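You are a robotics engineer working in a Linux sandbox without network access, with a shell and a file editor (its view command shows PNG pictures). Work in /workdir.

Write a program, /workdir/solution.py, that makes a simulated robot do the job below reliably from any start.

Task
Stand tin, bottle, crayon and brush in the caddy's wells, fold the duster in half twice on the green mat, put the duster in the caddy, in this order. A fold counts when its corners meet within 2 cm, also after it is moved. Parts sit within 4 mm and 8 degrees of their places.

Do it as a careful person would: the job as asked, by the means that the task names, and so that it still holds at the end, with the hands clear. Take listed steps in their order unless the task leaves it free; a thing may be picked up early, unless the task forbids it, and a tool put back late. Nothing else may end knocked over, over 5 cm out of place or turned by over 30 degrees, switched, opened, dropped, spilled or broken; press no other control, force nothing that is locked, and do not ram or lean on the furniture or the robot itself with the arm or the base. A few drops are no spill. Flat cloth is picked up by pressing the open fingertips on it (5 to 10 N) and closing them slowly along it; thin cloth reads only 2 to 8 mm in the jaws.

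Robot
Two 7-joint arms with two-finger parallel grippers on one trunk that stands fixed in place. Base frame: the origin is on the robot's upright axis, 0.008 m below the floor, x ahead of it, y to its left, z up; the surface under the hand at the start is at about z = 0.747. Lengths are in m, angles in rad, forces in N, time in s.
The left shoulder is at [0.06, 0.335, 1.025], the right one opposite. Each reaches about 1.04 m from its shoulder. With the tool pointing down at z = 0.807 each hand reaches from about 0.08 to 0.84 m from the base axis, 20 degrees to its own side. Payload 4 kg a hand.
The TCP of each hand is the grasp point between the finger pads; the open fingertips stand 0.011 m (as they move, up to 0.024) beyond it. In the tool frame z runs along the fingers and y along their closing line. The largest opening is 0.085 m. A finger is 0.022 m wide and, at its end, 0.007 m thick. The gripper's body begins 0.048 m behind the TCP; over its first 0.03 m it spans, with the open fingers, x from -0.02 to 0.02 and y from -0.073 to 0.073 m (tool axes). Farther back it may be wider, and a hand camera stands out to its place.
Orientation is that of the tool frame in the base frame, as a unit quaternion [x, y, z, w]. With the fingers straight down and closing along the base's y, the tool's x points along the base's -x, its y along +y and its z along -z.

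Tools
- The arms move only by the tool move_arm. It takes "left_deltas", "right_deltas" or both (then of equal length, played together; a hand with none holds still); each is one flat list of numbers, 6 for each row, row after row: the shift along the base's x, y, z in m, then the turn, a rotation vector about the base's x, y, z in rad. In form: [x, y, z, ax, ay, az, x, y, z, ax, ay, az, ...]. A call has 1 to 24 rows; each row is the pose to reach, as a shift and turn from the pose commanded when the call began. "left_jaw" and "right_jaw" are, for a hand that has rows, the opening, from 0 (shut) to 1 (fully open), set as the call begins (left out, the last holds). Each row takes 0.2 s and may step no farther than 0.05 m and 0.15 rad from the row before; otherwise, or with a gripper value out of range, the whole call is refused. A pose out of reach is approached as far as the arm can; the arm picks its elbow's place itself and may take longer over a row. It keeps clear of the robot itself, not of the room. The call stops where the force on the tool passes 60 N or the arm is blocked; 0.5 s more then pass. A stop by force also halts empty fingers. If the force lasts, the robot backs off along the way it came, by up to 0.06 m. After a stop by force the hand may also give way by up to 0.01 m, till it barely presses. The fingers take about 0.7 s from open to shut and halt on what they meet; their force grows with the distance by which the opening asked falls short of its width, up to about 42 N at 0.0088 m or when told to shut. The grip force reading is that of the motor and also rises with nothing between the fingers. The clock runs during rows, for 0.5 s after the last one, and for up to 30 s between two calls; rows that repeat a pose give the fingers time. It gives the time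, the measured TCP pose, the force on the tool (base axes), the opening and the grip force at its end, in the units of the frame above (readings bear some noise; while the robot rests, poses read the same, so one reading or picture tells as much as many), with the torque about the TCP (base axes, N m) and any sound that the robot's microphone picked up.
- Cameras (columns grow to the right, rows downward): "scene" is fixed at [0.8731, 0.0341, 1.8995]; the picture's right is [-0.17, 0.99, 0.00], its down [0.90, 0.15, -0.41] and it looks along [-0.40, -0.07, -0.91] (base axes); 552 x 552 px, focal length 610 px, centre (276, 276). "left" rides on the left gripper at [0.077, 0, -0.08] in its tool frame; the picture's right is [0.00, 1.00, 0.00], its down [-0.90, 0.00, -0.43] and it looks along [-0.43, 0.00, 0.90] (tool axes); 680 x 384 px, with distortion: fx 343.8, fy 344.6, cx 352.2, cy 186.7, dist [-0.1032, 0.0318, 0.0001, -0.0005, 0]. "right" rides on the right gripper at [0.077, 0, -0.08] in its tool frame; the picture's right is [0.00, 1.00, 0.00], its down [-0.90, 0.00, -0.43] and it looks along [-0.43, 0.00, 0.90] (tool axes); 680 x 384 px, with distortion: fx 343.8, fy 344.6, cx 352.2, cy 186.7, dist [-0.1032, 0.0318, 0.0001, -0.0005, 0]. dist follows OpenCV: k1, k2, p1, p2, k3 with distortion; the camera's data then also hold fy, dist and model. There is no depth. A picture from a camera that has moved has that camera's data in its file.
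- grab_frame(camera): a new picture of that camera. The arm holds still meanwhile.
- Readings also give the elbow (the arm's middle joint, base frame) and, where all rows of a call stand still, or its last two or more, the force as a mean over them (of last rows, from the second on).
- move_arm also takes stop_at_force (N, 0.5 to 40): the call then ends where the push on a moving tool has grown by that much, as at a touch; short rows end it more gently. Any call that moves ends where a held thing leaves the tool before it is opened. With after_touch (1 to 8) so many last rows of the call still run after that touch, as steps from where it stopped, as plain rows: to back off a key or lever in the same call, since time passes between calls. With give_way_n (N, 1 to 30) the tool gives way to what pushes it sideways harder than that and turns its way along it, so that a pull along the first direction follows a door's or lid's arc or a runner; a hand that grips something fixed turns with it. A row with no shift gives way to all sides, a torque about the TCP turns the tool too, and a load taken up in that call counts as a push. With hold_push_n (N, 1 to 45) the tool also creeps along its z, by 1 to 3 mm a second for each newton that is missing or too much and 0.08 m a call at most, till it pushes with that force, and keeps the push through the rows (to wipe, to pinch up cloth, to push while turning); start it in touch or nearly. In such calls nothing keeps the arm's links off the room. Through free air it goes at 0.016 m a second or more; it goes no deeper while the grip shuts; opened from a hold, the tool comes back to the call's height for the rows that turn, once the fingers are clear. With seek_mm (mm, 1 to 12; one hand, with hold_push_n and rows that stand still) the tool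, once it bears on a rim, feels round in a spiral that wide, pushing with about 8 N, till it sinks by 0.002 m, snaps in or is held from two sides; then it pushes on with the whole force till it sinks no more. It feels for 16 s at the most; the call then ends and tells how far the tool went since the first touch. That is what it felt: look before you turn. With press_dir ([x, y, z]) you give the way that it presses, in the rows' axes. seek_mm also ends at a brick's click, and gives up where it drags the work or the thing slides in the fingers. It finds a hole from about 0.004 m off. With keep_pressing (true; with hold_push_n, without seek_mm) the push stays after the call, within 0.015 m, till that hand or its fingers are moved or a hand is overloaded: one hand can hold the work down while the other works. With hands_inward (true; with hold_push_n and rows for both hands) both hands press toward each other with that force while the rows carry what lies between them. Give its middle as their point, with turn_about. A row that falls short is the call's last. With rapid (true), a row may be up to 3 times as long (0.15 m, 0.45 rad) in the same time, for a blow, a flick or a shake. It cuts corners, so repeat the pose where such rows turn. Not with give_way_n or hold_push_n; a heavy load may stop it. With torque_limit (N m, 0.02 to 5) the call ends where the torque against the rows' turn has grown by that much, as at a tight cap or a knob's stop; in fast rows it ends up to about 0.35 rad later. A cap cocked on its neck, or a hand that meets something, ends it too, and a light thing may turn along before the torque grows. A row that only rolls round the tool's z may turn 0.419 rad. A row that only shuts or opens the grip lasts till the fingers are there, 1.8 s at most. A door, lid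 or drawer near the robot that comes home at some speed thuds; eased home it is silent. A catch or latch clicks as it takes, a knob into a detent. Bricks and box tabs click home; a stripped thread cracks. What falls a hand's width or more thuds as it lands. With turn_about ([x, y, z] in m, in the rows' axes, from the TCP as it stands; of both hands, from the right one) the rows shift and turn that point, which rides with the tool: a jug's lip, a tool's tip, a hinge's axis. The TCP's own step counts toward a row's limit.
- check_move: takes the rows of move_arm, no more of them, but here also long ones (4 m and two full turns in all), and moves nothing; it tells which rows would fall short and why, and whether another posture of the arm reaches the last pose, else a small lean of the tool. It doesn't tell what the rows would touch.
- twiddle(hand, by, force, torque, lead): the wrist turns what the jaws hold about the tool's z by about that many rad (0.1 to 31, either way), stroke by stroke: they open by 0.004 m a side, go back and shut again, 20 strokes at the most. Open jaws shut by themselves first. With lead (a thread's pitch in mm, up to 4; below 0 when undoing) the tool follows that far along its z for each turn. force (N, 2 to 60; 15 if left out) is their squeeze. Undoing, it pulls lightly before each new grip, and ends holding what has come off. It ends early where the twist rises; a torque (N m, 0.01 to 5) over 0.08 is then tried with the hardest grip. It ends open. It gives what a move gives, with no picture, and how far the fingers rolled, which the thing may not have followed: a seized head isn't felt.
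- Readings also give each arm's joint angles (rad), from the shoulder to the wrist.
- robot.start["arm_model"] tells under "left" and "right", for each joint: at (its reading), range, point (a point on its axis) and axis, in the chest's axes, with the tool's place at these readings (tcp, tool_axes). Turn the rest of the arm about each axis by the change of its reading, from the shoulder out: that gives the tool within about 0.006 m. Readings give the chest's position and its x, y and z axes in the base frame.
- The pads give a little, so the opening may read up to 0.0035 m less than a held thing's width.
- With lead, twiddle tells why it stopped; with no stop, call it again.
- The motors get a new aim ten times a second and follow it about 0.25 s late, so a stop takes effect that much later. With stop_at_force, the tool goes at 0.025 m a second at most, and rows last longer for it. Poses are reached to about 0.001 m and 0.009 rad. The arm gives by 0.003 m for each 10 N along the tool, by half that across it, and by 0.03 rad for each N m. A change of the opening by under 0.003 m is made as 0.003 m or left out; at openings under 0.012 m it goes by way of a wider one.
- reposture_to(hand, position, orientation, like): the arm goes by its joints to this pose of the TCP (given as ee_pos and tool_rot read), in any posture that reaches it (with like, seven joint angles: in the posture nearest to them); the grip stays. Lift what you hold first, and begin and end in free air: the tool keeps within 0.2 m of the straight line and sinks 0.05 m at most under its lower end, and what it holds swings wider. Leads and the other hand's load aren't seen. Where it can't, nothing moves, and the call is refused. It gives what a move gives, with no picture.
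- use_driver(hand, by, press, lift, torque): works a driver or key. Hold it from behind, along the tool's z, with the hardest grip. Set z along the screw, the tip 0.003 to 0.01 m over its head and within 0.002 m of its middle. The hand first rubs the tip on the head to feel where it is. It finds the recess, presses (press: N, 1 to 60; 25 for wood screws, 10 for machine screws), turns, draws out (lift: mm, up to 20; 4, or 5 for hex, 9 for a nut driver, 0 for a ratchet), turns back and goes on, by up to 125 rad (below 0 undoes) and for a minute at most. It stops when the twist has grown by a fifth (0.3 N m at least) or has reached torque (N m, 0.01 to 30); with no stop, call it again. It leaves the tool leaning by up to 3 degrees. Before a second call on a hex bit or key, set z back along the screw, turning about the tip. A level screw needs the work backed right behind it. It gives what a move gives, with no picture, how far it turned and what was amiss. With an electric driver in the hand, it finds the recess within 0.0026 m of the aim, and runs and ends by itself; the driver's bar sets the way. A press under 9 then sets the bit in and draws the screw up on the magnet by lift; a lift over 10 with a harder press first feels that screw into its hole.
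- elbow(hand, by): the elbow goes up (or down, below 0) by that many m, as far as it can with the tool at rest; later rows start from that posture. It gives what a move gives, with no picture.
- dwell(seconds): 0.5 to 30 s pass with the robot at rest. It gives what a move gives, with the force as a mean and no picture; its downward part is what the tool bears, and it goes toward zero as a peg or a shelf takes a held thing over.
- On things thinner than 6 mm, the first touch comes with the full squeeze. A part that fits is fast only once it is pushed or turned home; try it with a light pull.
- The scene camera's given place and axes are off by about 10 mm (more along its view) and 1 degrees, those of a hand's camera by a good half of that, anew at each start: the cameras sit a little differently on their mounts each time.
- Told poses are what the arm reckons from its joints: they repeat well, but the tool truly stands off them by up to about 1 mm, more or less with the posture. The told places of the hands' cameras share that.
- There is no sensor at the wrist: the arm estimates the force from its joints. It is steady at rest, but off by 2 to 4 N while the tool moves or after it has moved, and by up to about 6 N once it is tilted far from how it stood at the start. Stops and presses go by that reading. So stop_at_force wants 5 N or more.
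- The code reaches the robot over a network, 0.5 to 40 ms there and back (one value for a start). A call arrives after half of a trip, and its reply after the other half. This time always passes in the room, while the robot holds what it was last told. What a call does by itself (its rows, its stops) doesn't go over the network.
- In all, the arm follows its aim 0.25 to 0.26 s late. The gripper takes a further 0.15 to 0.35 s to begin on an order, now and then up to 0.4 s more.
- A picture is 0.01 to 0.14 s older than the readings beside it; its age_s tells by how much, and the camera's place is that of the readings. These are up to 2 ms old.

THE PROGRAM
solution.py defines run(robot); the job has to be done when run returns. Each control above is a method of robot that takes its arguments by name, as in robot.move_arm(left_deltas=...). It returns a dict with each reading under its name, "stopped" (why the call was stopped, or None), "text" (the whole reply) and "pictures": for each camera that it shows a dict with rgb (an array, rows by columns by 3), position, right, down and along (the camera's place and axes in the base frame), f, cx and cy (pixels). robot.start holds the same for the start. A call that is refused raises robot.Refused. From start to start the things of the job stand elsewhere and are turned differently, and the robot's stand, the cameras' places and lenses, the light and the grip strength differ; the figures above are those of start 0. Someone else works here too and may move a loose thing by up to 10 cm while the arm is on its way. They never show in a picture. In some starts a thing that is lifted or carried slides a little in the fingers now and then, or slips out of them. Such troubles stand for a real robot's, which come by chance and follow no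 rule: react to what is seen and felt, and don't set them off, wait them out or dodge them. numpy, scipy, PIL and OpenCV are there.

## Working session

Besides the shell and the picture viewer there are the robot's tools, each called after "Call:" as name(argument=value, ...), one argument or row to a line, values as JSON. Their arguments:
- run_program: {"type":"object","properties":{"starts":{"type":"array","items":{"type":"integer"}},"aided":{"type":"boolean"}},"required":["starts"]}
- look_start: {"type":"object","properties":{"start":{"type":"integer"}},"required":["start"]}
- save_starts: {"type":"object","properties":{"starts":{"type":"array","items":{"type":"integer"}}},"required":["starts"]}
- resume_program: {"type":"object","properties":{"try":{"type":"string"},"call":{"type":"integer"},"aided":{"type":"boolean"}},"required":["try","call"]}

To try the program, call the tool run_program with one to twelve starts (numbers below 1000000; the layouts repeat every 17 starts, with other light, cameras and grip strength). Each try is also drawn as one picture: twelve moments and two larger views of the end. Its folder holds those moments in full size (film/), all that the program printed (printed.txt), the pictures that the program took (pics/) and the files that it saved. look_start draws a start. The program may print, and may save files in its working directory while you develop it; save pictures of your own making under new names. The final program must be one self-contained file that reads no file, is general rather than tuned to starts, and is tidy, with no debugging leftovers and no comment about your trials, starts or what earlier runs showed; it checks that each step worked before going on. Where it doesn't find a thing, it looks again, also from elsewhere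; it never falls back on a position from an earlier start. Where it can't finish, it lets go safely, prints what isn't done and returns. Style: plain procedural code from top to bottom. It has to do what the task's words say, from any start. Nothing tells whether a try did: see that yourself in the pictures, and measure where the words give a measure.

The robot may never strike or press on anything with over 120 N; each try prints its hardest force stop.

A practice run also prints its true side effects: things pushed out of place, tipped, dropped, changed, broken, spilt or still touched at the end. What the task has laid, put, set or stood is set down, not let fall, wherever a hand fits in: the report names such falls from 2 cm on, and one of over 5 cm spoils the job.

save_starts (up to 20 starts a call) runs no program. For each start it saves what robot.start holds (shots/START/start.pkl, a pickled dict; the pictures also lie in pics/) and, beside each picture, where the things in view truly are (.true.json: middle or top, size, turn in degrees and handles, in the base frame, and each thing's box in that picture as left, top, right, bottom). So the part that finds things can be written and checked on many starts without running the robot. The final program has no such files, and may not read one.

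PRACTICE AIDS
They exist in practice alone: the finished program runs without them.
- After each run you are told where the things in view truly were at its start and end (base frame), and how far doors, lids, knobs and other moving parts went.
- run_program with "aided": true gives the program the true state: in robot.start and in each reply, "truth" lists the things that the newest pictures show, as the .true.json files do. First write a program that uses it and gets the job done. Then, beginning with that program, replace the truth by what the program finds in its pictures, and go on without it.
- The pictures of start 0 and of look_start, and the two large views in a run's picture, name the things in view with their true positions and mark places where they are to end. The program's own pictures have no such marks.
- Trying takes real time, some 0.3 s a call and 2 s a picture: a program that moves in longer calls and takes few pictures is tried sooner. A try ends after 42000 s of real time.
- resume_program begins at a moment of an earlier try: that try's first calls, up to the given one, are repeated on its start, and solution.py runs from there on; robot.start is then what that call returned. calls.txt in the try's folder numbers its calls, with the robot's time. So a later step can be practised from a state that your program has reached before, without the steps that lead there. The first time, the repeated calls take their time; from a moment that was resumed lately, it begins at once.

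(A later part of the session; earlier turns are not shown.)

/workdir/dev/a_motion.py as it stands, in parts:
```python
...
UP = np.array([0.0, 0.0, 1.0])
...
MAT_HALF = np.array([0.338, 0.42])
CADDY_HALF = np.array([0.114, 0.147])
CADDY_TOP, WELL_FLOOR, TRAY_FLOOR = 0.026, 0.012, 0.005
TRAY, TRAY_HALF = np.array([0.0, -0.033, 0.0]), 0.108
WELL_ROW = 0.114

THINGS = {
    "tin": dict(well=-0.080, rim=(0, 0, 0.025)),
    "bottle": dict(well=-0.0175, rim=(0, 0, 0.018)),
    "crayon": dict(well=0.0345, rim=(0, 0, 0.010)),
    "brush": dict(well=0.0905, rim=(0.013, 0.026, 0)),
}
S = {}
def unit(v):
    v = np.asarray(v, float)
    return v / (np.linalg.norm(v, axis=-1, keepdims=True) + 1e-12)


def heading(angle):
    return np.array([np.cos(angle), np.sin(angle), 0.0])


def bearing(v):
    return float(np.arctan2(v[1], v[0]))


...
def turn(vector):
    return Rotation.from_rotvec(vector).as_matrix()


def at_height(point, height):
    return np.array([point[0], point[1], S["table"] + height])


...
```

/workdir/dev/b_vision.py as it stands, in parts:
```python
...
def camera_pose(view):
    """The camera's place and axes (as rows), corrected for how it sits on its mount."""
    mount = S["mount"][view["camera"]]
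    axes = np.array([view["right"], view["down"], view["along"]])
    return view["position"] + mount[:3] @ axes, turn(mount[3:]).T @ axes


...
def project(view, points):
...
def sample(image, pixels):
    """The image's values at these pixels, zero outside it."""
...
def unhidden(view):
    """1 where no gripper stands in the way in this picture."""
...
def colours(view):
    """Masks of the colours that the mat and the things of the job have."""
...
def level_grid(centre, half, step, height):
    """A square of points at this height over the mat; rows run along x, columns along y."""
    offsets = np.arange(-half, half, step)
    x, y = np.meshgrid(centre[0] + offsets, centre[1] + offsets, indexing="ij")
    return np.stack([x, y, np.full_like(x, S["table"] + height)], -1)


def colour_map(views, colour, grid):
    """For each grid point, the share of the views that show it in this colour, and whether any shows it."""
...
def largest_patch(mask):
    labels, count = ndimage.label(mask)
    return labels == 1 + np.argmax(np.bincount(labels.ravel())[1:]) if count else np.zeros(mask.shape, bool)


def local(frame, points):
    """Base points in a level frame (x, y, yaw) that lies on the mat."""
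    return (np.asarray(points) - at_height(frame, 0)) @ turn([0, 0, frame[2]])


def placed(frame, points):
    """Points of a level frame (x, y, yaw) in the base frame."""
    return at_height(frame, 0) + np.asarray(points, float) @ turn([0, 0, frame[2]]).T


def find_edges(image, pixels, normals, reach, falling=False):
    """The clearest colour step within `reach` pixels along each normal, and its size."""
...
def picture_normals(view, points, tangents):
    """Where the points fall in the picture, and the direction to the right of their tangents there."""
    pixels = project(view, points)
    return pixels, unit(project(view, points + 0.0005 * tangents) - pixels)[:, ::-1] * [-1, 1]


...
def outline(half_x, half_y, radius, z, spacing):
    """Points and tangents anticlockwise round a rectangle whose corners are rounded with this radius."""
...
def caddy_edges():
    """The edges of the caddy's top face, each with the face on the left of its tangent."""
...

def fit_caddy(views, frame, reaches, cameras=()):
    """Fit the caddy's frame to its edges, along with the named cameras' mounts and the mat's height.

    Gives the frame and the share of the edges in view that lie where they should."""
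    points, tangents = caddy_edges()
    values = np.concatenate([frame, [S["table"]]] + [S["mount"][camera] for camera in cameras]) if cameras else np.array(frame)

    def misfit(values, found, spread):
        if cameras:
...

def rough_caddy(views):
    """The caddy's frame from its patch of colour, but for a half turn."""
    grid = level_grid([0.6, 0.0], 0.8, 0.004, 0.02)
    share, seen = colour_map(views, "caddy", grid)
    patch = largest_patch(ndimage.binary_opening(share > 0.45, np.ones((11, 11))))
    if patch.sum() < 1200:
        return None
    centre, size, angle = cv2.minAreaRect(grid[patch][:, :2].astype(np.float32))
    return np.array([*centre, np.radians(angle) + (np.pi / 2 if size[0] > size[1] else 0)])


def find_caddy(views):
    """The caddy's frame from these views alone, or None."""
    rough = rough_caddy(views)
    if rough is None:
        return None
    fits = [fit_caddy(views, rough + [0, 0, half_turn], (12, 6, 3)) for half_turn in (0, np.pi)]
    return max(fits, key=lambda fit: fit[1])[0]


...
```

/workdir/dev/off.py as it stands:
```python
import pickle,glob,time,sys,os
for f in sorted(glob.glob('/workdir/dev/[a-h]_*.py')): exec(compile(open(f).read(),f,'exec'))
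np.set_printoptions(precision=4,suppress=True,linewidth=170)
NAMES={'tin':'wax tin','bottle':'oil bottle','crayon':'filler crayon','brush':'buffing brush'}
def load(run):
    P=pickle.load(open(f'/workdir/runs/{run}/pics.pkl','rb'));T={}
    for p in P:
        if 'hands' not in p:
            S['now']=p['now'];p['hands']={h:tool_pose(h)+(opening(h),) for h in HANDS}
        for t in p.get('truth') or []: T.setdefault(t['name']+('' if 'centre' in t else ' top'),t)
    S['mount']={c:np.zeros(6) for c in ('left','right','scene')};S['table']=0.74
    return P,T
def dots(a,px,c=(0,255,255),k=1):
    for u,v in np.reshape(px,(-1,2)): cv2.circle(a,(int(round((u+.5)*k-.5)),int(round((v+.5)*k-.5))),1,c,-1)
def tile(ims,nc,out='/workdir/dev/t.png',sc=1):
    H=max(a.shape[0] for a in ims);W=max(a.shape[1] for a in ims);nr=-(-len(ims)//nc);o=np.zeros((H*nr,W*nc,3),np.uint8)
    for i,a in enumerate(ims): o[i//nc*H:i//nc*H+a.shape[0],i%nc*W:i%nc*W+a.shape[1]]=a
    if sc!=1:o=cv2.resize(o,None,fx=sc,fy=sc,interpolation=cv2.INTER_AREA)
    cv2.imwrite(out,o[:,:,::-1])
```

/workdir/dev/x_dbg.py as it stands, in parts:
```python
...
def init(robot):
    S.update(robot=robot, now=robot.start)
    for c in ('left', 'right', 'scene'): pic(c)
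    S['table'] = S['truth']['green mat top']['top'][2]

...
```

View /workdir/dev/t.png

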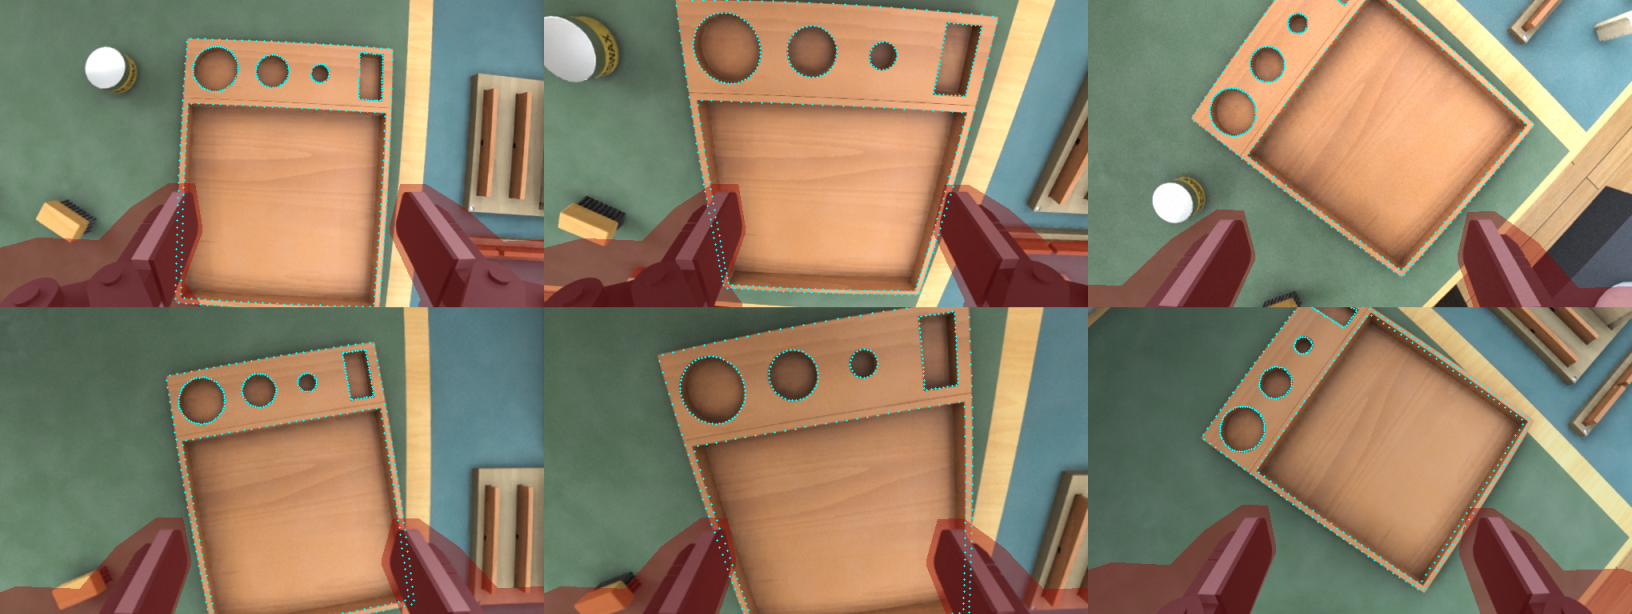

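```bash
cd /workdir; python3 - <<'E'
s=open('dev/b_vision.py').read()
a=s.index('def fit_caddy');b=s.index('def rough_caddy')
s=s[:a]+'''def match_caddy(view, frame, search):
    """The caddy's edges in this picture, sought up to `search` pixels from where the frame puts them."""
    points, tangents = caddy_edges()
    pixels, normals = picture_normals(view, placed(frame, points), tangents @ turn([0, 0, frame[2]]).T)
    red = view["rgb"][..., 0].astype(np.float32)
    soft = cv2.GaussianBlur(red, (0, 0), 1.2)
    slopes = np.dstack(np.gradient(soft)[::-1]) * unhidden(view)[..., None]
    arms = pixels - np.median(pixels, 0)
    steps = np.arange(-search, search + 1, 2.0)
    shifts = np.stack(np.meshgrid(steps, steps), -1).reshape(-1, 1, 2)
    warps = [(0, 0)] if search < 15 else [(grow, twist) for grow in (-0.06, -0.03, 0, 0.03, 0.06) for twist in (-0.015, 0.015)]
    best = -1.0
    for grow, twist in warps:
        warped = pixels + grow * arms + twist * arms[:, ::-1] * [-1, 1]
        scores = np.clip(-(sample(slopes, warped[::2] + shifts) * normals[::2]).sum(-1), 0, 6).sum(1)
        if scores.max() > best:
            best, guess = scores.max(), warped + shifts[scores.argmax()]
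    x, y = np.clip(arms / 200, -3, 3).T
    one, zero = np.ones_like(x), np.zeros_like(x)
    flow = np.array([[one, zero, x, y, zero, zero, x * x, x * y], [zero, one, zero, zero, x, y, x * y, y * y]]).transpose(2, 0, 1)
    lever = (normals[:, :, None] * flow).sum(1)
    for reach in (5, 3, 2, 2):
        seen = (sample(unhidden(view), guess + 4 * normals) > 0.99) & (sample(unhidden(view), guess - 4 * normals) > 0.99)
        found, size = find_edges(red, guess, normals, reach, falling=True)
        errors = ((found - guess) * normals).sum(1)
        weights = seen * (size > 7) / (1 + (3 * errors / reach) ** 2)
        guess = guess + flow @ np.linalg.solve(lever.T @ (weights[:, None] * lever) + 0.1 * np.eye(8), lever.T @ (weights * errors))
    good = seen & (size > 7) & (np.abs(errors) < 1.0)
    return dict(view=view, points=points[good], pixels=found[good], normals=normals[good], share=good.sum() / max(seen.sum(), 60))


def edge_errors(matches, frame):
    return np.concatenate([((project(m["view"], placed(frame, m["points"])) - m["pixels"]) * m["normals"]).sum(1) for m in matches])


def fit_caddy(view, frame, search):
    """The caddy's frame from its edges in this picture, and the share of them that was found."""
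    match = match_caddy(view, frame, search)
    if len(match["points"]) > 20:
        frame = least_squares(lambda f: edge_errors([match], f), frame, loss="soft_l1", x_scale=0.005).x
    return frame, match["share"]


def calibrate(views, frame):
    """Work out the cameras' mounts, the mat's height and the caddy's frame from these pictures of the caddy."""
    cameras = sorted({view["camera"] for view in views})

    def misfit(values, matches):
        S["table"] = values[3]
        S["mount"].update(zip(cameras, values[4:].reshape(-1, 6)))
        return np.r_[edge_errors(matches, values), values[4:] / np.tile(np.repeat([0.005, 0.009], 3), len(cameras)) * 2]

    values = np.concatenate([frame, [S["table"]]] + [S["mount"][camera] for camera in cameras])
    for search in (36, 16, 4):
        matches = [match for match in (match_caddy(view, values, search) for view in views) if match["share"] > 0.6]
        if len(matches) < 3:
            return None
        values = least_squares(misfit, values, args=(matches,), loss="soft_l1", f_scale=2.0, x_scale=0.005).x
        spread = np.median(np.abs(misfit(values, matches)))
    return values[:3] if spread < 0.6 and len(matches) >= len(views) - 1 else None


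'''+s[b:]
a=s.index('def find_caddy')
s=s[:a]+'''def find_caddy(view):
    """The caddy's frame from a picture that shows it whole, or None."""
    rough = rough_caddy([view])
    if rough is None:
        return None
    frame, share = max((fit_caddy(view, rough + [0, 0, half_turn], 20) for half_turn in (0, np.pi)), key=lambda fit: fit[1])
    return frame if share > 0.5 else None


def find_mat(views):
    """The mat's frame, from its near and its left edge: x points away from the robot."""
    grid = level_grid([0.6, 0.0], 0.9, 0.004, 0.0)
    share, seen = colour_map(views, "green", grid)
    patch = ndimage.binary_fill_holes(largest_patch(ndimage.binary_opening(share > 0.4, np.ones((4, 4)))))
    if patch.sum() < 10000:
        return None
    border = grid[patch & ndimage.binary_dilation(seen & ~patch)]

    def straightness(yaw):
        return sum((np.histogram(line, np.arange(-1.3, 1.3, 0.008))[0] ** 2.0).sum() for line in local([0, 0, yaw], border).T[:2])

    yaw = max(np.radians(np.arange(-44.75, 45, 0.5)), key=straightness)
    spread = local([0, 0, yaw], grid[patch])
    middle = placed([0, 0, yaw], [np.percentile(spread[:, 0], 0.2) + MAT_HALF[0], np.percentile(spread[:, 1], 99.8) - MAT_HALF[1], 0])
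    return np.array([middle[0], middle[1], yaw])
'''
open('dev/b_vision.py','w').write(s)
E
cat > dev/t1.py <<'E'
exec(open('/workdir/dev/off.py').read())
ims=[];CAL={}
for st in [0,4,7,11,12,14]:
    P,T=load(f'008_start{st}');t=time.time()
    sv=[p for p in P if p['tag']=='survey'];cal=[p for p in P if p['tag']=='cal']
    f=find_caddy(cal[0]);print(st,'rough',f)
    if f is None: f=find_caddy(cal[6])
    f=calibrate(cal,f)
    print('  ',f[:2],np.degrees(f[2]).round(2),round(S['table'],4),T['caddy']['centre'],T['caddy']['yaw'],T['caddy']['foot_top_z'],S['mount']['right'],S['mount']['left'],round(time.time()-t,1))
    M=[match_caddy(v,f,2) for v in cal[:5]]
    o=[]
    for n,th in THINGS.items():
        def e(d):
            r=[]
            for m in M:
                k=(np.abs(m['points'][:,0]-th['well'])<th['rim'][0]+th['rim'][2]+.001)&(np.abs(m['points'][:,1]-WELL_ROW)<0.028)
                r.append(((project(m['view'],placed(f,m['points'][k]+[d[0]/1e3,d[1]/1e3,0]))-m['pixels'][k])*m['normals'][k]).sum(1)+d[2])
            return np.concatenate(r)
        o.append(least_squares(e,[0,0,0]).x.round(2).tolist())
    print('   wells',o,np.median(np.abs(edge_errors(M,f))).round(2))
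    m=find_mat(sv);print('   mat',m[:2]-T['green mat top']['top'][:2],np.degrees(m[2])+90-T['green mat top']['yaw'])
    CAL[st]=(dict(S['mount']),S['table'],f)
pickle.dump(CAL,open('dev/cal.pkl','wb'))
P,T=load('003_start0');S['mount'],S['table'],f=CAL[0]
for n in NAMES.values():
    v=[p for p in P if p['tag']==n][1]
    c=at_height(T[n]['centre'],0);place,axes=v['hands']['right'][:2]
    px=project(v,c+[0,0,0.03]).astype(int)
    ims.append(cv2.resize(v['rgb'][max(0,px[1]-110):px[1]+150,px[0]-90:px[0]+90],None,fx=2.2,fy=2.2,interpolation=cv2.INTER_CUBIC))
tile(ims,4)
E
python3 dev/t1.py
```

```text
0 rough [ 0.5293 -0.3119  4.7271]
   [ 0.5214 -0.3028] 270.82 0.7473 [0.52, -0.303, 0.76] -90.0 [0.747, 0.773] [-0.0066  0.005   0.0013 -0.0009 -0.0061 -0.0049] [ 0.0038 -0.0042  0.0103  0.0007  0.0004 -0.0026] 1.9
   wells [[0.12, 0.08, -0.11], [-0.26, -0.02, -0.16], [-0.16, -0.08, -0.17], [-0.12, -0.19, -0.34]] 0.25
   mat [ 0.0044 -0.0035] -0.25
4 rough None
   [ 0.7424 -0.2093] 94.14 0.7441 [0.743, -0.21, 0.756] 94.0 [0.743, 0.769] [ 0.0039  0.0064 -0.009   0.0025  0.0037 -0.0081] [-0.0062 -0.0033  0.0052 -0.0079 -0.0033 -0.0123] 1.9
   wells [[0.22, 0.15, -0.05], [-0.23, 0.09, -0.08], [-0.16, 0.06, -0.11], [-0.17, 0.0, -0.22]] 0.21
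   mat [ 0.0022 -0.0028] -0.25
7 rough [ 0.5688 -0.4498  4.3594]
   [ 0.5739 -0.4535] 249.66 0.7327 [0.574, -0.454, 0.746] -110.0 [0.733, 0.759] [ 0.0043 -0.0049  0.0012 -0.0015 -0.008   0.0078] [ 0.0028 -0.0047  0.0012  0.0027 -0.0141  0.0118] 1.6
   wells [[0.24, 0.08, -0.16], [-0.22, -0.03, -0.23], [-0.14, -0.05, -0.29], [-0.13, -0.14, -0.42]] 0.24
   mat [-0.0004 -0.0028] -0.25
11 rough [ 0.7374 -0.2363  5.0255]
   [ 0.7389 -0.2358] 288.85 0.7459 [0.739, -0.237, 0.756] -71.0 [0.743, 0.769] [-0.0044 -0.0048  0.0031 -0.0055  0.0072 -0.004 ] [-0.0019  0.0006  0.0002  0.0063 -0.0043  0.0006] 1.7
   wells [[0.02, 0.52, -0.1], [-0.34, 0.42, -0.06], [-0.3, 0.33, -0.07], [-0.36, 0.23, -0.25]] 0.45
   mat [ 0.0027 -0.0017] 0.25
12 rough [ 0.5011 -0.1089  3.2136]
   [ 0.4957 -0.1047] 184.17 0.7425 [0.495, -0.105, 0.756] -176.0 [0.743, 0.769] [-0.0038  0.0026 -0.009  -0.0023 -0.0068  0.0056] [-0.0025 -0.0025  0.0123 -0.0081 -0.0141 -0.0001] 1.7
   wells [[0.27, 0.0, -0.14], [-0.22, -0.08, -0.18], [-0.23, -0.11, -0.21], [-0.27, -0.16, -0.34]] 0.23
   mat [ 0.0041 -0.0022] -0.25
14 rough [ 0.6901 -0.2946  6.0967]
   [ 0.6921 -0.2905] 349.22 0.7336 [0.692, -0.29, 0.748] -11.0 [0.735, 0.761] [-0.004  -0.0021  0.0035  0.0013  0.0011  0.0023] [-0.0004  0.0015 -0.0026  0.0097 -0.0118  0.0035] 1.7
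   wells [[0.29, 0.04, -0.01], [-0.24, -0.08, -0.06], [-0.29, -0.13, -0.1], [-0.3, -0.21, -0.28]] 0.26
   mat [ 0.0014 -0.0038] -0.25
```

View /workdir/dev/t.png

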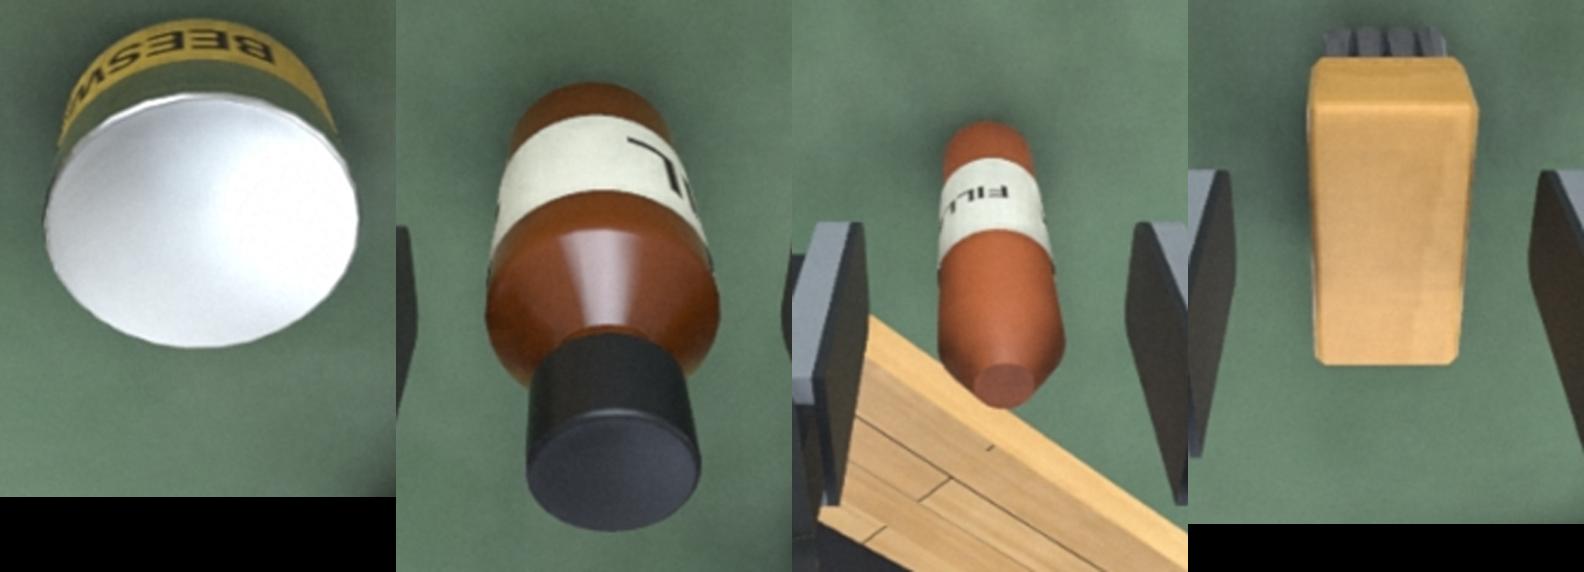

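```bash
cd /workdir; python3 - <<'E'
s=open('dev/a_motion.py').read()
a=s.index('THINGS = {');b=s.index('S = {}')
s=s[:a]+'''# well: its place along the caddy's row; rim: that well's outline; core: half the rectangle that the
# profile is swept round; profile: (height, radius, colour of the band that begins there), from the foot up.
THINGS = {
    "tin": dict(well=-0.0797, rim=(0, 0, 0.025), core=(0, 0), profile=[
        (0, 0.0235, None), (0.002, 0.0235, "yellow"), (0.018, 0.024, None), (0.0285, 0.024, "white")]),
    "bottle": dict(well=-0.0177, rim=(0, 0, 0.018), core=(0, 0), profile=[
        (0, 0.017, "brown"), (0.012, 0.017, "white"), (0.036, 0.017, "brown"), (0.046, 0.017, "brown"),
        (0.058, 0.008, "brown"), (0.063, 0.010, "black"), (0.079, 0.010, None)]),
    "crayon": dict(well=0.0343, rim=(0, 0, 0.010), core=(0, 0), profile=[
        (0, 0.009, "orange"), (0.014, 0.009, "white"), (0.036, 0.009, "orange"), (0.056, 0.009, "orange"), (0.066, 0.004, "orange")]),
    "brush": dict(well=0.0903, rim=(0.013, 0.026, 0), core=(0.022, 0.009), profile=[
        (0, 0.002, "black"), (0.016, 0.003, "tan"), (0.032, 0.003, "tan")]),
}

'''+s[b:]
open('dev/a_motion.py','w').write(s)
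E
cat > dev/c_things.py <<'E'


# ---------------------------------------------------------------- finding the four things

def facing(thing, eye, points):
    """Which of these points on the thing it doesn't itself hide from the eye (all in its own axes)."""
    heights, radii, _ = zip(*thing["profile"])
    path = points[:, None] + unit(eye - points)[:, None] * np.arange(0.0015, 0.06, 0.002)[:, None]
    out = np.linalg.norm(np.maximum(np.abs(path[..., :2]) - thing["core"], 0), axis=-1)
    inside = (out < np.interp(path[..., 2], heights, radii) - 0.0002) & (path[..., 2] > 0.0002) & (path[..., 2] < heights[-1] - 0.0002)
    return ~inside.any(1)


def shape(thing):
    """The thing's rings, one for each profile row, and points spread over its coloured bands."""
    if "rings" not in thing:
        rows = thing["profile"]
        thing["rings"] = [outline(*thing["core"], radius, height, 0.003) for height, radius, _ in rows]
        thing["paint"] = {}
        for (z0, r0, colour), (z1, r1, _) in zip(rows, rows[1:]):
            for part in (0.3, 0.7):
                thing["paint"].setdefault(colour, []).extend(outline(*thing["core"], r0 + part * (r1 - r0), z0 + part * (z1 - z0), 0.006)[0])
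        for part in (0.35, 0.75):
            thing["paint"].setdefault(rows[-1][2], []).extend(thing["rings"][-1][0][::2] * [part, part, 1])
        thing["paint"] = {colour: np.array(points) for colour, points in thing["paint"].items() if colour}
    return thing["rings"], thing["paint"]


def thing_edges(thing, eye):
    """Points and tangents of the edges that show from the eye, in the thing's own axes."""
    rows, rings = thing["profile"], shape(thing)[0]
    points, tangents = [], []
    for i, (ring, along) in enumerate(rings):
        outside = np.cross(along, UP)
        sides = [-UP if j < 0 else UP if j == len(rows) - 1 else
                 outside * (rows[j + 1][0] - rows[j][0]) - UP * (rows[j + 1][1] - rows[j][1]) for j in (i - 1, i)]
        below, above = [((eye - ring) * side).sum(1) > 0 for side in sides]
        shows = (below | above) if i > 0 and rows[i][2] != rows[i - 1][2] else (below != above)
        points += list(ring[shows])
        tangents += list(along[shows])
    for (z0, r0, _), (z1, r1, _) in zip(rows, rows[1:]):
        cosine = (r0 + (r1 - r0) / (z1 - z0) * (eye[2] - z0)) / np.hypot(*eye[:2])
        if abs(cosine) < 0.9 and not any(thing["core"]):
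            for angle in bearing(eye) + np.arccos(cosine) * np.array([-1, 1]):
                low, high = r0 * heading(angle) + z0 * UP, r1 * heading(angle) + z1 * UP
                for part in np.arange(0.0015, z1 - z0, 0.003) / (z1 - z0):
                    points.append(low + part * (high - low))
                    tangents.append(unit(high - low))
    keep = facing(thing, eye, np.array(points))
    return np.array(points)[keep], np.array(tangents)[keep]


def contrast_image(view):
    if "lab" not in view:
        view["lab"] = cv2.cvtColor(view["rgb"].astype(np.float32) / 255, cv2.COLOR_RGB2Lab)
    return view["lab"]


def likeness(view, thing, feet, axes):
    """How much the picture looks like the thing with its foot at each of these nearby places, and how much of it is in view."""
    middle = feet.mean(0)
    eye = (camera_pose(view)[0] - middle) @ axes
    centre = axes[:, 2] * thing["profile"][-1][0] / 2
    shifts = (project(view, feet + centre) - project(view, middle + centre))[:, None]
    points, tangents = thing_edges(thing, eye)
    pixels, normals = picture_normals(view, middle + points[::2] @ axes.T, tangents[::2] @ axes.T)
    across = normals * max(2.0, 0.002 * view["f"] / np.linalg.norm(eye))
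    seen = sample(unhidden(view), pixels + shifts)
    steps = np.linalg.norm(sample(contrast_image(view), pixels + shifts + across) - sample(contrast_image(view), pixels + shifts - across), axis=-1)
    score = ((np.minimum(steps / 22, 1) * seen).sum(1) / np.maximum(seen.sum(1), 5)) ** 2
    for colour, points in shape(thing)[1].items():
        points = points[facing(thing, eye, points)]
        if len(points) > 3:
            pixels = project(view, middle + points @ axes.T) + shifts
            hits = sample(colours(view)[colour] * unhidden(view), pixels).sum(1)
            score = score * (0.1 + 0.9 * (hits + 1) / (sample(unhidden(view), pixels).sum(1) + 2)) ** 0.6
    return score, seen.mean(1)


def fit_thing(view, thing, pose, loose, frame=np.eye(3), reaches=(7, 4, 2.5, 2.5)):
    """Fit a pose (foot, axes) to the thing's edges; `loose` is how far it may shift along and turn about the frame's axes.

    Gives the pose and the share of the edges in view that were found."""
    centre = pose[0] + pose[1][:, 2] * thing["profile"][-1][0] / 2

    def moved(values):
        spin = turn(frame @ (values * loose)[3:])
        return centre + frame @ (values * loose)[:3] + spin @ (pose[0] - centre), spin @ pose[1]

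    def misfit(values):
        foot, axes = moved(values)
        return np.r_[((project(view, foot + points[good] @ axes.T) - found[good]) * normals[good]).sum(1), np.tile(values, 4) * 0.3]

    values = np.zeros(6)
    for reach in reaches:
        foot, axes = moved(values)
        points, tangents = thing_edges(thing, (camera_pose(view)[0] - foot) @ axes)
        pixels, normals = picture_normals(view, foot + points @ axes.T, tangents @ axes.T)
        found, size = find_edges(contrast_image(view), pixels, normals, reach)
        seen = sample(unhidden(view), pixels) > 0.99
        good = seen & (size > 4)
        if good.sum() < 10:
            return pose, 0.0
        values = least_squares(misfit, values, loss="cauchy", f_scale=reach / 4, max_nfev=15).x
    return moved(values), (np.abs(misfit(values)[:good.sum()]) < 1.5).sum() / max(seen.sum(), len(points) / 3)


def attitudes(thing, fallen):
    """The ways in which the thing can stand, or lie on its side, with the height of its foot's middle."""
    if not fallen:
        return [(turn([0, 0, yaw]), 0.0) for yaw in (np.arange(12) * np.pi / 12 if any(thing["core"]) else [0])]
    radius = thing["core"][1] + max(row[1] for row in thing["profile"])
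    return [(turn([0, 0, yaw]) @ turn([np.pi / 2, 0, 0]), radius) for yaw in np.arange(20) * np.pi / 10]


def ground(points):
    """The height over the mat of what a thing would rest on at these places."""
    inner = local(S["caddy"], points)
    on_caddy = (np.abs(inner[..., :2]) < CADDY_HALF).all(-1)
    return np.where((np.abs((inner - TRAY)[..., :2]) < TRAY_HALF).all(-1), TRAY_FLOOR, on_caddy * CADDY_TOP)


def search_thing(views, thing, centres, fallen=False):
    """The likeliest poses of the thing within 4 cm of these places, best first, as (score, pose)."""
    found = []
    for centre in centres:
        showing = [view for view in views if sample(unhidden(view), project(view, level_grid(centre, 0.041, 0.04, 0.02))).max() > 0]
        for axes, height in attitudes(thing, fallen) if showing else []:
            feet = level_grid(centre, 0.041, 0.003, height).reshape(-1, 3)
            feet[:, 2] += ground(feet)
            scores, seen = np.array([likeness(view, thing, feet, axes) for view in showing]).transpose(1, 0, 2)
            score = (scores * seen ** 3).sum(0) / np.maximum((seen ** 3).sum(0), 0.7)
            score *= (np.abs(local(S["mat"], feet)[:, :2]) < MAT_HALF + 0.005).all(1)
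            found.append((score.max(), (feet[score.argmax()], axes)))
    return sorted(found, key=lambda each: -each[0])


def mat_places():
    """Places that cover the part of the mat which the arms reach."""
    return placed(S["mat"], [[x, y, 0] for x in np.arange(-0.30, 0.2, 0.08) for y in np.arange(-0.4, 0.41, 0.08)])


def spot_thing(view, thing, near, fallen=False):
    """The pose of the thing where it rests near this place in a close picture, or None."""
    fits = []
    for score, pose in search_thing([view], thing, [near], fallen)[:3]:
        pose, share = fit_thing(view, thing, pose, np.array([0.01, 0.01, 0, 0, 0, 0.3]))
        fits.append((share, likeness(view, thing, pose[0][None], pose[1])[0][0], pose))
    fits = [fit for fit in fits if fit[0] > 0.55 and fit[1] > 0.25]
    return max(fits, key=lambda fit: fit[0] * fit[1])[2] if fits else None
E
cat > dev/t2.py <<'E'
exec(open('/workdir/dev/off.py').read())
CAL=pickle.load(open('dev/cal.pkl','rb'))
D={n:[] for n in THINGS}
for run,st in [('003_start0',0)]+[(f'008_start{s}',s) for s in (0,4,7,12,14)]:
    P,T=load(run)
    for n in THINGS:
        t=T[NAMES[n]]
        V=[p for p in P if p['tag']==NAMES[n]][:2] if run[2]=='3' else [p for p in P if p['tag'] in NAMES.values()]
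        for v in V:
            if np.linalg.norm(v['position']-t['centre'])<0.3: D[n].append([v,st,(at_height(t['centre'],0)*[1,1,0]+UP*CAL[st][1],turn([0,0,np.radians(t['yaw'])]))])
ims=[]
for n,th in THINGS.items():
  for it in range(8):
    A=[];B=[];N=len(th['profile'])
    for d in D[n]:
        v,st,pose=d;S['mount'],S['table'],S['caddy']=CAL[st]
        pose,q=fit_thing(v,th,pose,np.array([.004,.004,0,0,0,.1]),reaches=(4,3));d[2]=pose
        if q<0.3: continue
        pts,tg=thing_edges(th,(camera_pose(v)[0]-pose[0])@pose[1]);W=pose[0]+pts@pose[1].T
        px,nm=picture_normals(v,W,tg@pose[1].T);fd,sz=find_edges(contrast_image(v),px,nm,4 if it<4 else 2.5)
        g=(sz>4)&(sample(unhidden(v),px)>.99);e=((fd-px)*nm).sum(1)
        rad=unit(np.c_[np.sign(pts[:,:2])*np.maximum(np.abs(pts[:,:2])-th['core'],0),0*pts[:,0]])@pose[1].T
        J=lambda dd:((project(v,W+dd*1e-3)-px)*nm).sum(1)
        hs=[r[0] for r in th['profile']];w=np.array([np.interp(pts[:,2],hs,np.eye(N)[i]) for i in range(N)]).T
        a=np.c_[w*J(UP)[:,None],w*J(rad)[:,None]];a[:,0]=0;wt=g/np.sqrt(1+e**2)
        Q=np.c_[J(np.eye(3)[0]),J(np.eye(3)[1])]*wt[:,None];Pj=np.eye(len(e))-Q@np.linalg.pinv(Q)
        A.append(Pj@(a*wt[:,None]));B.append(Pj@(e*wt))
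    A=np.vstack(A);B=np.concatenate(B);x=np.linalg.solve(A.T@A+20*np.eye(2*N),A.T@B)*1e-3
    th['profile']=[(round(float(z+x[i]),4),round(float(r+x[N+i]),4),c) for i,(z,r,c) in enumerate(th['profile'])];th.pop('rings')
  print(n,th['profile'],B.std())
  for d in (D[n][1],D[n][-1]):
    v,st,pose=d;S['mount'],S['table'],S['caddy']=CAL[st]
    pts,tg=thing_edges(th,(camera_pose(v)[0]-pose[0])@pose[1]);px=project(v,pose[0]+pts@pose[1].T)
    a=cv2.resize(v['rgb'],None,fx=2,fy=2,interpolation=cv2.INTER_CUBIC);dots(a,px,k=2);lo=np.maximum(px.min(0)*2-20,0).astype(int);hi=(px.max(0)*2+20).astype(int);ims.append(a[lo[1]:hi[1],lo[0]:hi[0]])
tile(ims,8,sc=0.7)
E
python3 dev/t2.py
```

```text
tin [(0.0, 0.0221, None), (0.0031, 0.024, 'yellow'), (0.0156, 0.0226, None), (0.0286, 0.0236, 'white')] 0.35704942225400277
bottle [(0.0, 0.0172, 'brown'), (0.014, 0.0175, 'white'), (0.0364, 0.0165, 'brown'), (0.0486, 0.0171, 'brown'), (0.0588, 0.0068, 'brown'), (0.0639, 0.0101, 'black'), (0.0768, 0.0101, None)] 0.4123729611006719
crayon [(0.0, 0.009, 'orange'), (0.0161, 0.0094, 'white'), (0.0399, 0.009, 'orange'), (0.0565, 0.0091, 'orange'), (0.0655, 0.0037, 'orange')] 0.36221072203624627
brush [(0.0, 0.0009, 'black'), (0.017, 0.0031, 'tan'), (0.0318, 0.0029, 'tan')] 0.2999217053226828
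```

View /workdir/dev/t.png

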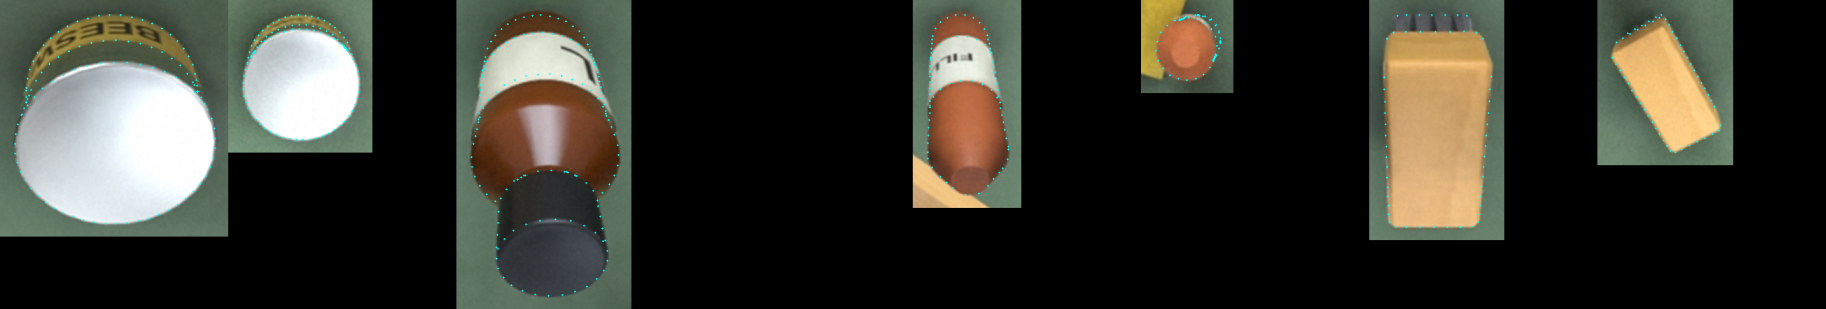

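```bash
cd /workdir; python3 - <<'E'
s=open('dev/a_motion.py').read()
s=s.replace('(0, 0.0235, None), (0.002, 0.0235, "yellow"), (0.018, 0.024, None), (0.0285, 0.024, "white")','(0, 0.0225, None), (0.0028, 0.0238, "yellow"), (0.018, 0.0238, None), (0.0286, 0.0236, "white")')
s=s.replace('(0.012, 0.017, "white"), (0.036, 0.017, "brown"), (0.046, 0.017, "brown")','(0.0135, 0.0173, "white"), (0.040, 0.0173, "brown"), (0.0486, 0.017, "brown")')
s=s.replace('(0.058, 0.008, "brown"), (0.063, 0.010, "black"), (0.079, 0.010, None)','(0.059, 0.007, "brown"), (0.064, 0.010, "black"), (0.078, 0.010, None)')
s=s.replace('(0.014, 0.009, "white"), (0.036, 0.009, "orange"), (0.056, 0.009, "orange"), (0.066, 0.004','(0.016, 0.0093, "white"), (0.0405, 0.0093, "orange"), (0.0565, 0.009, "orange"), (0.066, 0.0037')
s=s.replace('(0, 0.002, "black"), (0.016, 0.003','(0, 0.001, "black"), (0.017, 0.003')
open('dev/a_motion.py','w').write(s)
E
python3 dev/t2.py
cat > dev/t3.py <<'E'
exec(open('/workdir/dev/off.py').read())
CAL=pickle.load(open('dev/cal.pkl','rb'))
for st in (0,4,7,11,12,14):
    P,T=load(f'008_start{st}');S['mount'],S['table'],S['caddy']=CAL[st]
    sv=[p for p in P if p['tag']=='survey'];S['mat']=find_mat(sv)
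    for n,th in THINGS.items():
        t=time.time();c=np.array(T[NAMES[n]]['centre'])
        F=search_thing(sv,th,mat_places());e=[np.linalg.norm((f[1][0]-c)[:2]) for f in F]
        tr=max([f[0] for f,k in zip(F,e) if k<0.015]+[0]);fa=max(f[0] for f,k in zip(F,e) if k>0.03);t1=time.time()-t
        v=[p for p in P if p['tag']==NAMES[n]][0]
        sc,pose=search_thing([v],th,[c+0.01])[0];pose,q=fit_thing(v,th,pose,np.array([.01,.01,0,0,0,.3]))
        oth=[m for m in THINGS if m!=n and (z:=spot_thing(v,THINGS[m],c)) is not None and np.linalg.norm((z[0]-T[NAMES[m]]['centre'])[:2])>.005]
        print(st,n,'true %.2f false %.2f t %.1f'%(tr,fa,t1),'close %.2f q %.2f'%(sc,q),((pose[0]-c)[:2]*1e3).round(1),oth)
E
python3 dev/t3.py
```

```text
tin [(0.0, 0.0216, None), (0.0038, 0.024, 'yellow'), (0.0159, 0.0224, None), (0.029, 0.0235, 'white')] 0.3637554148777557
bottle [(0.0, 0.017, 'brown'), (0.0159, 0.0174, 'white'), (0.0417, 0.0169, 'brown'), (0.0503, 0.0169, 'brown'), (0.0597, 0.0063, 'brown'), (0.0649, 0.01, 'black'), (0.0777, 0.01, None)] 0.35234898772813916
crayon [(0.0, 0.0087, 'orange'), (0.0173, 0.0093, 'white'), (0.0415, 0.0091, 'orange'), (0.0577, 0.009, 'orange'), (0.0659, 0.004, 'orange')] 0.33377335534465474
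brush [(0.0, -0.0, 'black'), (0.0178, 0.0031, 'tan'), (0.0323, 0.0029, 'tan')] 0.3222692070568276
0 tin true 0.38 false 0.11 t 1.1 close 0.30 q 0.91 [0.9 0.3] []
0 bottle true 0.19 false 0.03 t 1.2 close 0.27 q 0.97 [0.7 0.6] []
0 crayon true 0.74 false 0.27 t 0.8 close 0.58 q 1.00 [0.4 1. ] []
0 brush true 0.57 false 0.16 t 7.9 close 0.77 q 1.00 [0.6 1.2] []
4 tin true 0.53 false 0.15 t 0.8 close 0.65 q 0.93 [-0.3 -0.2] []
4 bottle true 0.15 false 0.03 t 1.1 close 0.16 q 0.95 [-0.2 -0.1] []
4 crayon true 0.42 false 0.22 t 0.7 close 0.67 q 0.99 [-0.4 -0. ] []
4 brush true 0.30 false 0.21 t 7.0 close 0.32 q 0.93 [-0.2  0.2] []
7 tin true 0.44 false 0.10 t 0.9 close 0.65 q 0.91 [ 0.  -0.3] []
7 bottle true 0.16 false 0.03 t 1.2 close 0.22 q 0.98 [-0.5 -0.6] []
7 crayon true 0.63 false 0.25 t 0.7 close 0.63 q 0.99 [-0.8 -0.4] []
7 brush true 0.59 false 0.16 t 7.6 close 0.46 q 0.98 [ 0.7 -0.3] []
11 tin true 0.55 false 0.09 t 0.9 close 0.54 q 0.93 [-0.   0.8] []
11 bottle true 0.01 false 0.03 t 1.1 close 0.29 q 0.95 [-0.5  0.1] []
11 crayon true 0.60 false 0.13 t 0.7 close 0.77 q 0.97 [-1.   1.5] []
11 brush true 0.29 false 0.18 t 7.3 close 0.46 q 1.00 [0.4 0.2] []
12 tin true 0.62 false 0.14 t 1.0 close 0.59 q 0.93 [-0.4 -0.4] []
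12 bottle true 0.19 false 0.04 t 1.3 close 0.31 q 0.98 [-0.8  0.1] []
12 crayon true 0.69 false 0.16 t 0.7 close 0.71 q 0.97 [-0.3 -0.1] []
12 brush true 0.78 false 0.16 t 8.0 close 0.37 q 0.96 [0.  0.2] []
14 tin true 0.42 false 0.10 t 1.0 close 0.65 q 0.93 [-0.1 -0.6] []
14 bottle true 0.19 false 0.02 t 1.3 close 0.17 q 0.96 [-0.4 -0.9] []
14 crayon true 0.40 false 0.10 t 0.8 close 0.54 q 0.61 [ 0.4 -1.6] []
14 brush true 0.33 false 0.21 t 8.3 close 0.37 q 0.92 [-0.3 -0.1] []
```

```bash
cd /workdir; python3 - <<'E'
s=open('dev/a_motion.py').read()
s=s.replace('(0, 0.0225, None), (0.0028, 0.0238, "yellow"), (0.018, 0.0238, None), (0.0286, 0.0236, "white")','(0, 0.022, None), (0.0033, 0.0238, "yellow"), (0.016, 0.0227, None), (0.0288, 0.0236, "white")')
s=s.replace('(0.0135, 0.0173, "white"), (0.040, 0.0173, "brown"), (0.0486, 0.017, "brown")','(0.015, 0.0173, "white"), (0.041, 0.017, "brown"), (0.0495, 0.017, "brown")').replace('(0.078, 0.010','(0.0776, 0.010')
s=s.replace('(0.016, 0.0093, "white"), (0.0405, 0.0093, "orange"), (0.0565, 0.009, "orange"), (0.066, 0.0037','(0.0165, 0.0093, "white"), (0.041, 0.0092, "orange"), (0.057, 0.009, "orange"), (0.066, 0.0038')
s=s.replace('(0, 0.001, "black"), (0.017, 0.003','(0, 0.0006, "black"), (0.0173, 0.003')
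open('dev/a_motion.py','w').write(s)
E
cat > dev/t4.py <<'E'
exec(open('/workdir/dev/off.py').read())
CAL=pickle.load(open('dev/cal.pkl','rb'));D={}
for st in (0,4,7,11,12,14):
    P,T=load(f'008_start{st}');S['mount'],S['table'],S['caddy']=CAL[st]
    for v in P:
      if v['camera']=='scene':continue
      hsv=cv2.cvtColor(cv2.GaussianBlur(v['rgb'].astype('f')/255,(0,0),.7),cv2.COLOR_RGB2HSV);g=colours(v)['green'];lv=np.median(hsv[g][:,2]);hsv[...,2]/=lv
      D.setdefault(('mat','green'),[]).append(np.c_[hsv[g][::500],np.ones(len(hsv[g][::500]))*lv])
      for n,th in THINGS.items():
        t=T[NAMES[n]]
        if np.linalg.norm(v['position']-t['centre'])>0.4: continue
        pose,q=fit_thing(v,th,(at_height(t['centre'],0),turn([0,0,np.radians(t['yaw'])])),np.array([.004,.004,0,0,0,.1]))
        if q<.8:continue
        for c,pts in shape(th)[1].items():
            pts=pts[facing(th,(camera_pose(v)[0]-pose[0])@pose[1],pts)]
            if not len(pts): continue
            px=project(v,pose[0]+pts@pose[1].T).round();px=px[sample(unhidden(v),px)>.99]
            if len(px): D.setdefault((n,c),[]).append(np.c_[sample(hsv,px),sample(colours(v)[c],px)])
for k,d in D.items():
    d=np.vstack(d);print(k,len(d),'hit %.2f'%d[:,3].mean(),[np.percentile(d[:,i],[3,15,50,85,97]).round(2 if i else 0).tolist() for i in range(3)] if 0 else ' | '.join(' '.join('%.2f'%x if i else '%d'%x for x in np.percentile(d[:,i],[3,15,50,85,97])) for i in range(3)))
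E
python3 dev/t4.py
```

```text
('mat', 'green') 21834 hit 0.50 95 105 125 132 143 | 0.16 0.18 0.20 0.22 0.24 | 0.71 0.87 1.00 1.11 1.24
('bottle', 'brown') 1217 hit 0.57 16 19 27 44 86 | 0.12 0.24 0.50 0.70 0.76 | 0.46 0.58 0.82 1.03 1.23
('bottle', 'white') 412 hit 0.78 34 49 70 96 111 | 0.04 0.07 0.10 0.15 0.31 | 0.74 1.04 1.31 1.57 1.78
('bottle', 'black') 204 hit 0.30 14 23 37 129 183 | 0.03 0.07 0.17 0.36 0.46 | 0.25 0.33 0.50 0.73 0.86
('crayon', 'orange') 1082 hit 0.77 18 19 20 29 58 | 0.15 0.39 0.58 0.65 0.69 | 0.77 0.92 1.21 1.54 1.67
('crayon', 'white') 349 hit 0.85 32 46 75 101 113 | 0.05 0.06 0.09 0.16 0.25 | 1.02 1.22 1.53 1.72 1.85
('tin', 'yellow') 943 hit 0.68 41 44 48 56 87 | 0.15 0.33 0.54 0.63 0.68 | 0.71 0.82 0.95 1.17 1.35
('tin', 'white') 1597 hit 1.00 26 37 135 201 304 | 0.00 0.00 0.03 0.07 0.11 | 1.33 1.46 1.73 2.01 2.24
('brush', 'black') 363 hit 0.51 18 32 50 152 303 | 0.01 0.04 0.11 0.28 0.39 | 0.23 0.31 0.50 0.78 0.97
('brush', 'tan') 1200 hit 0.99 33 34 35 39 42 | 0.37 0.43 0.49 0.56 0.62 | 1.00 1.21 1.78 1.97 2.18
```

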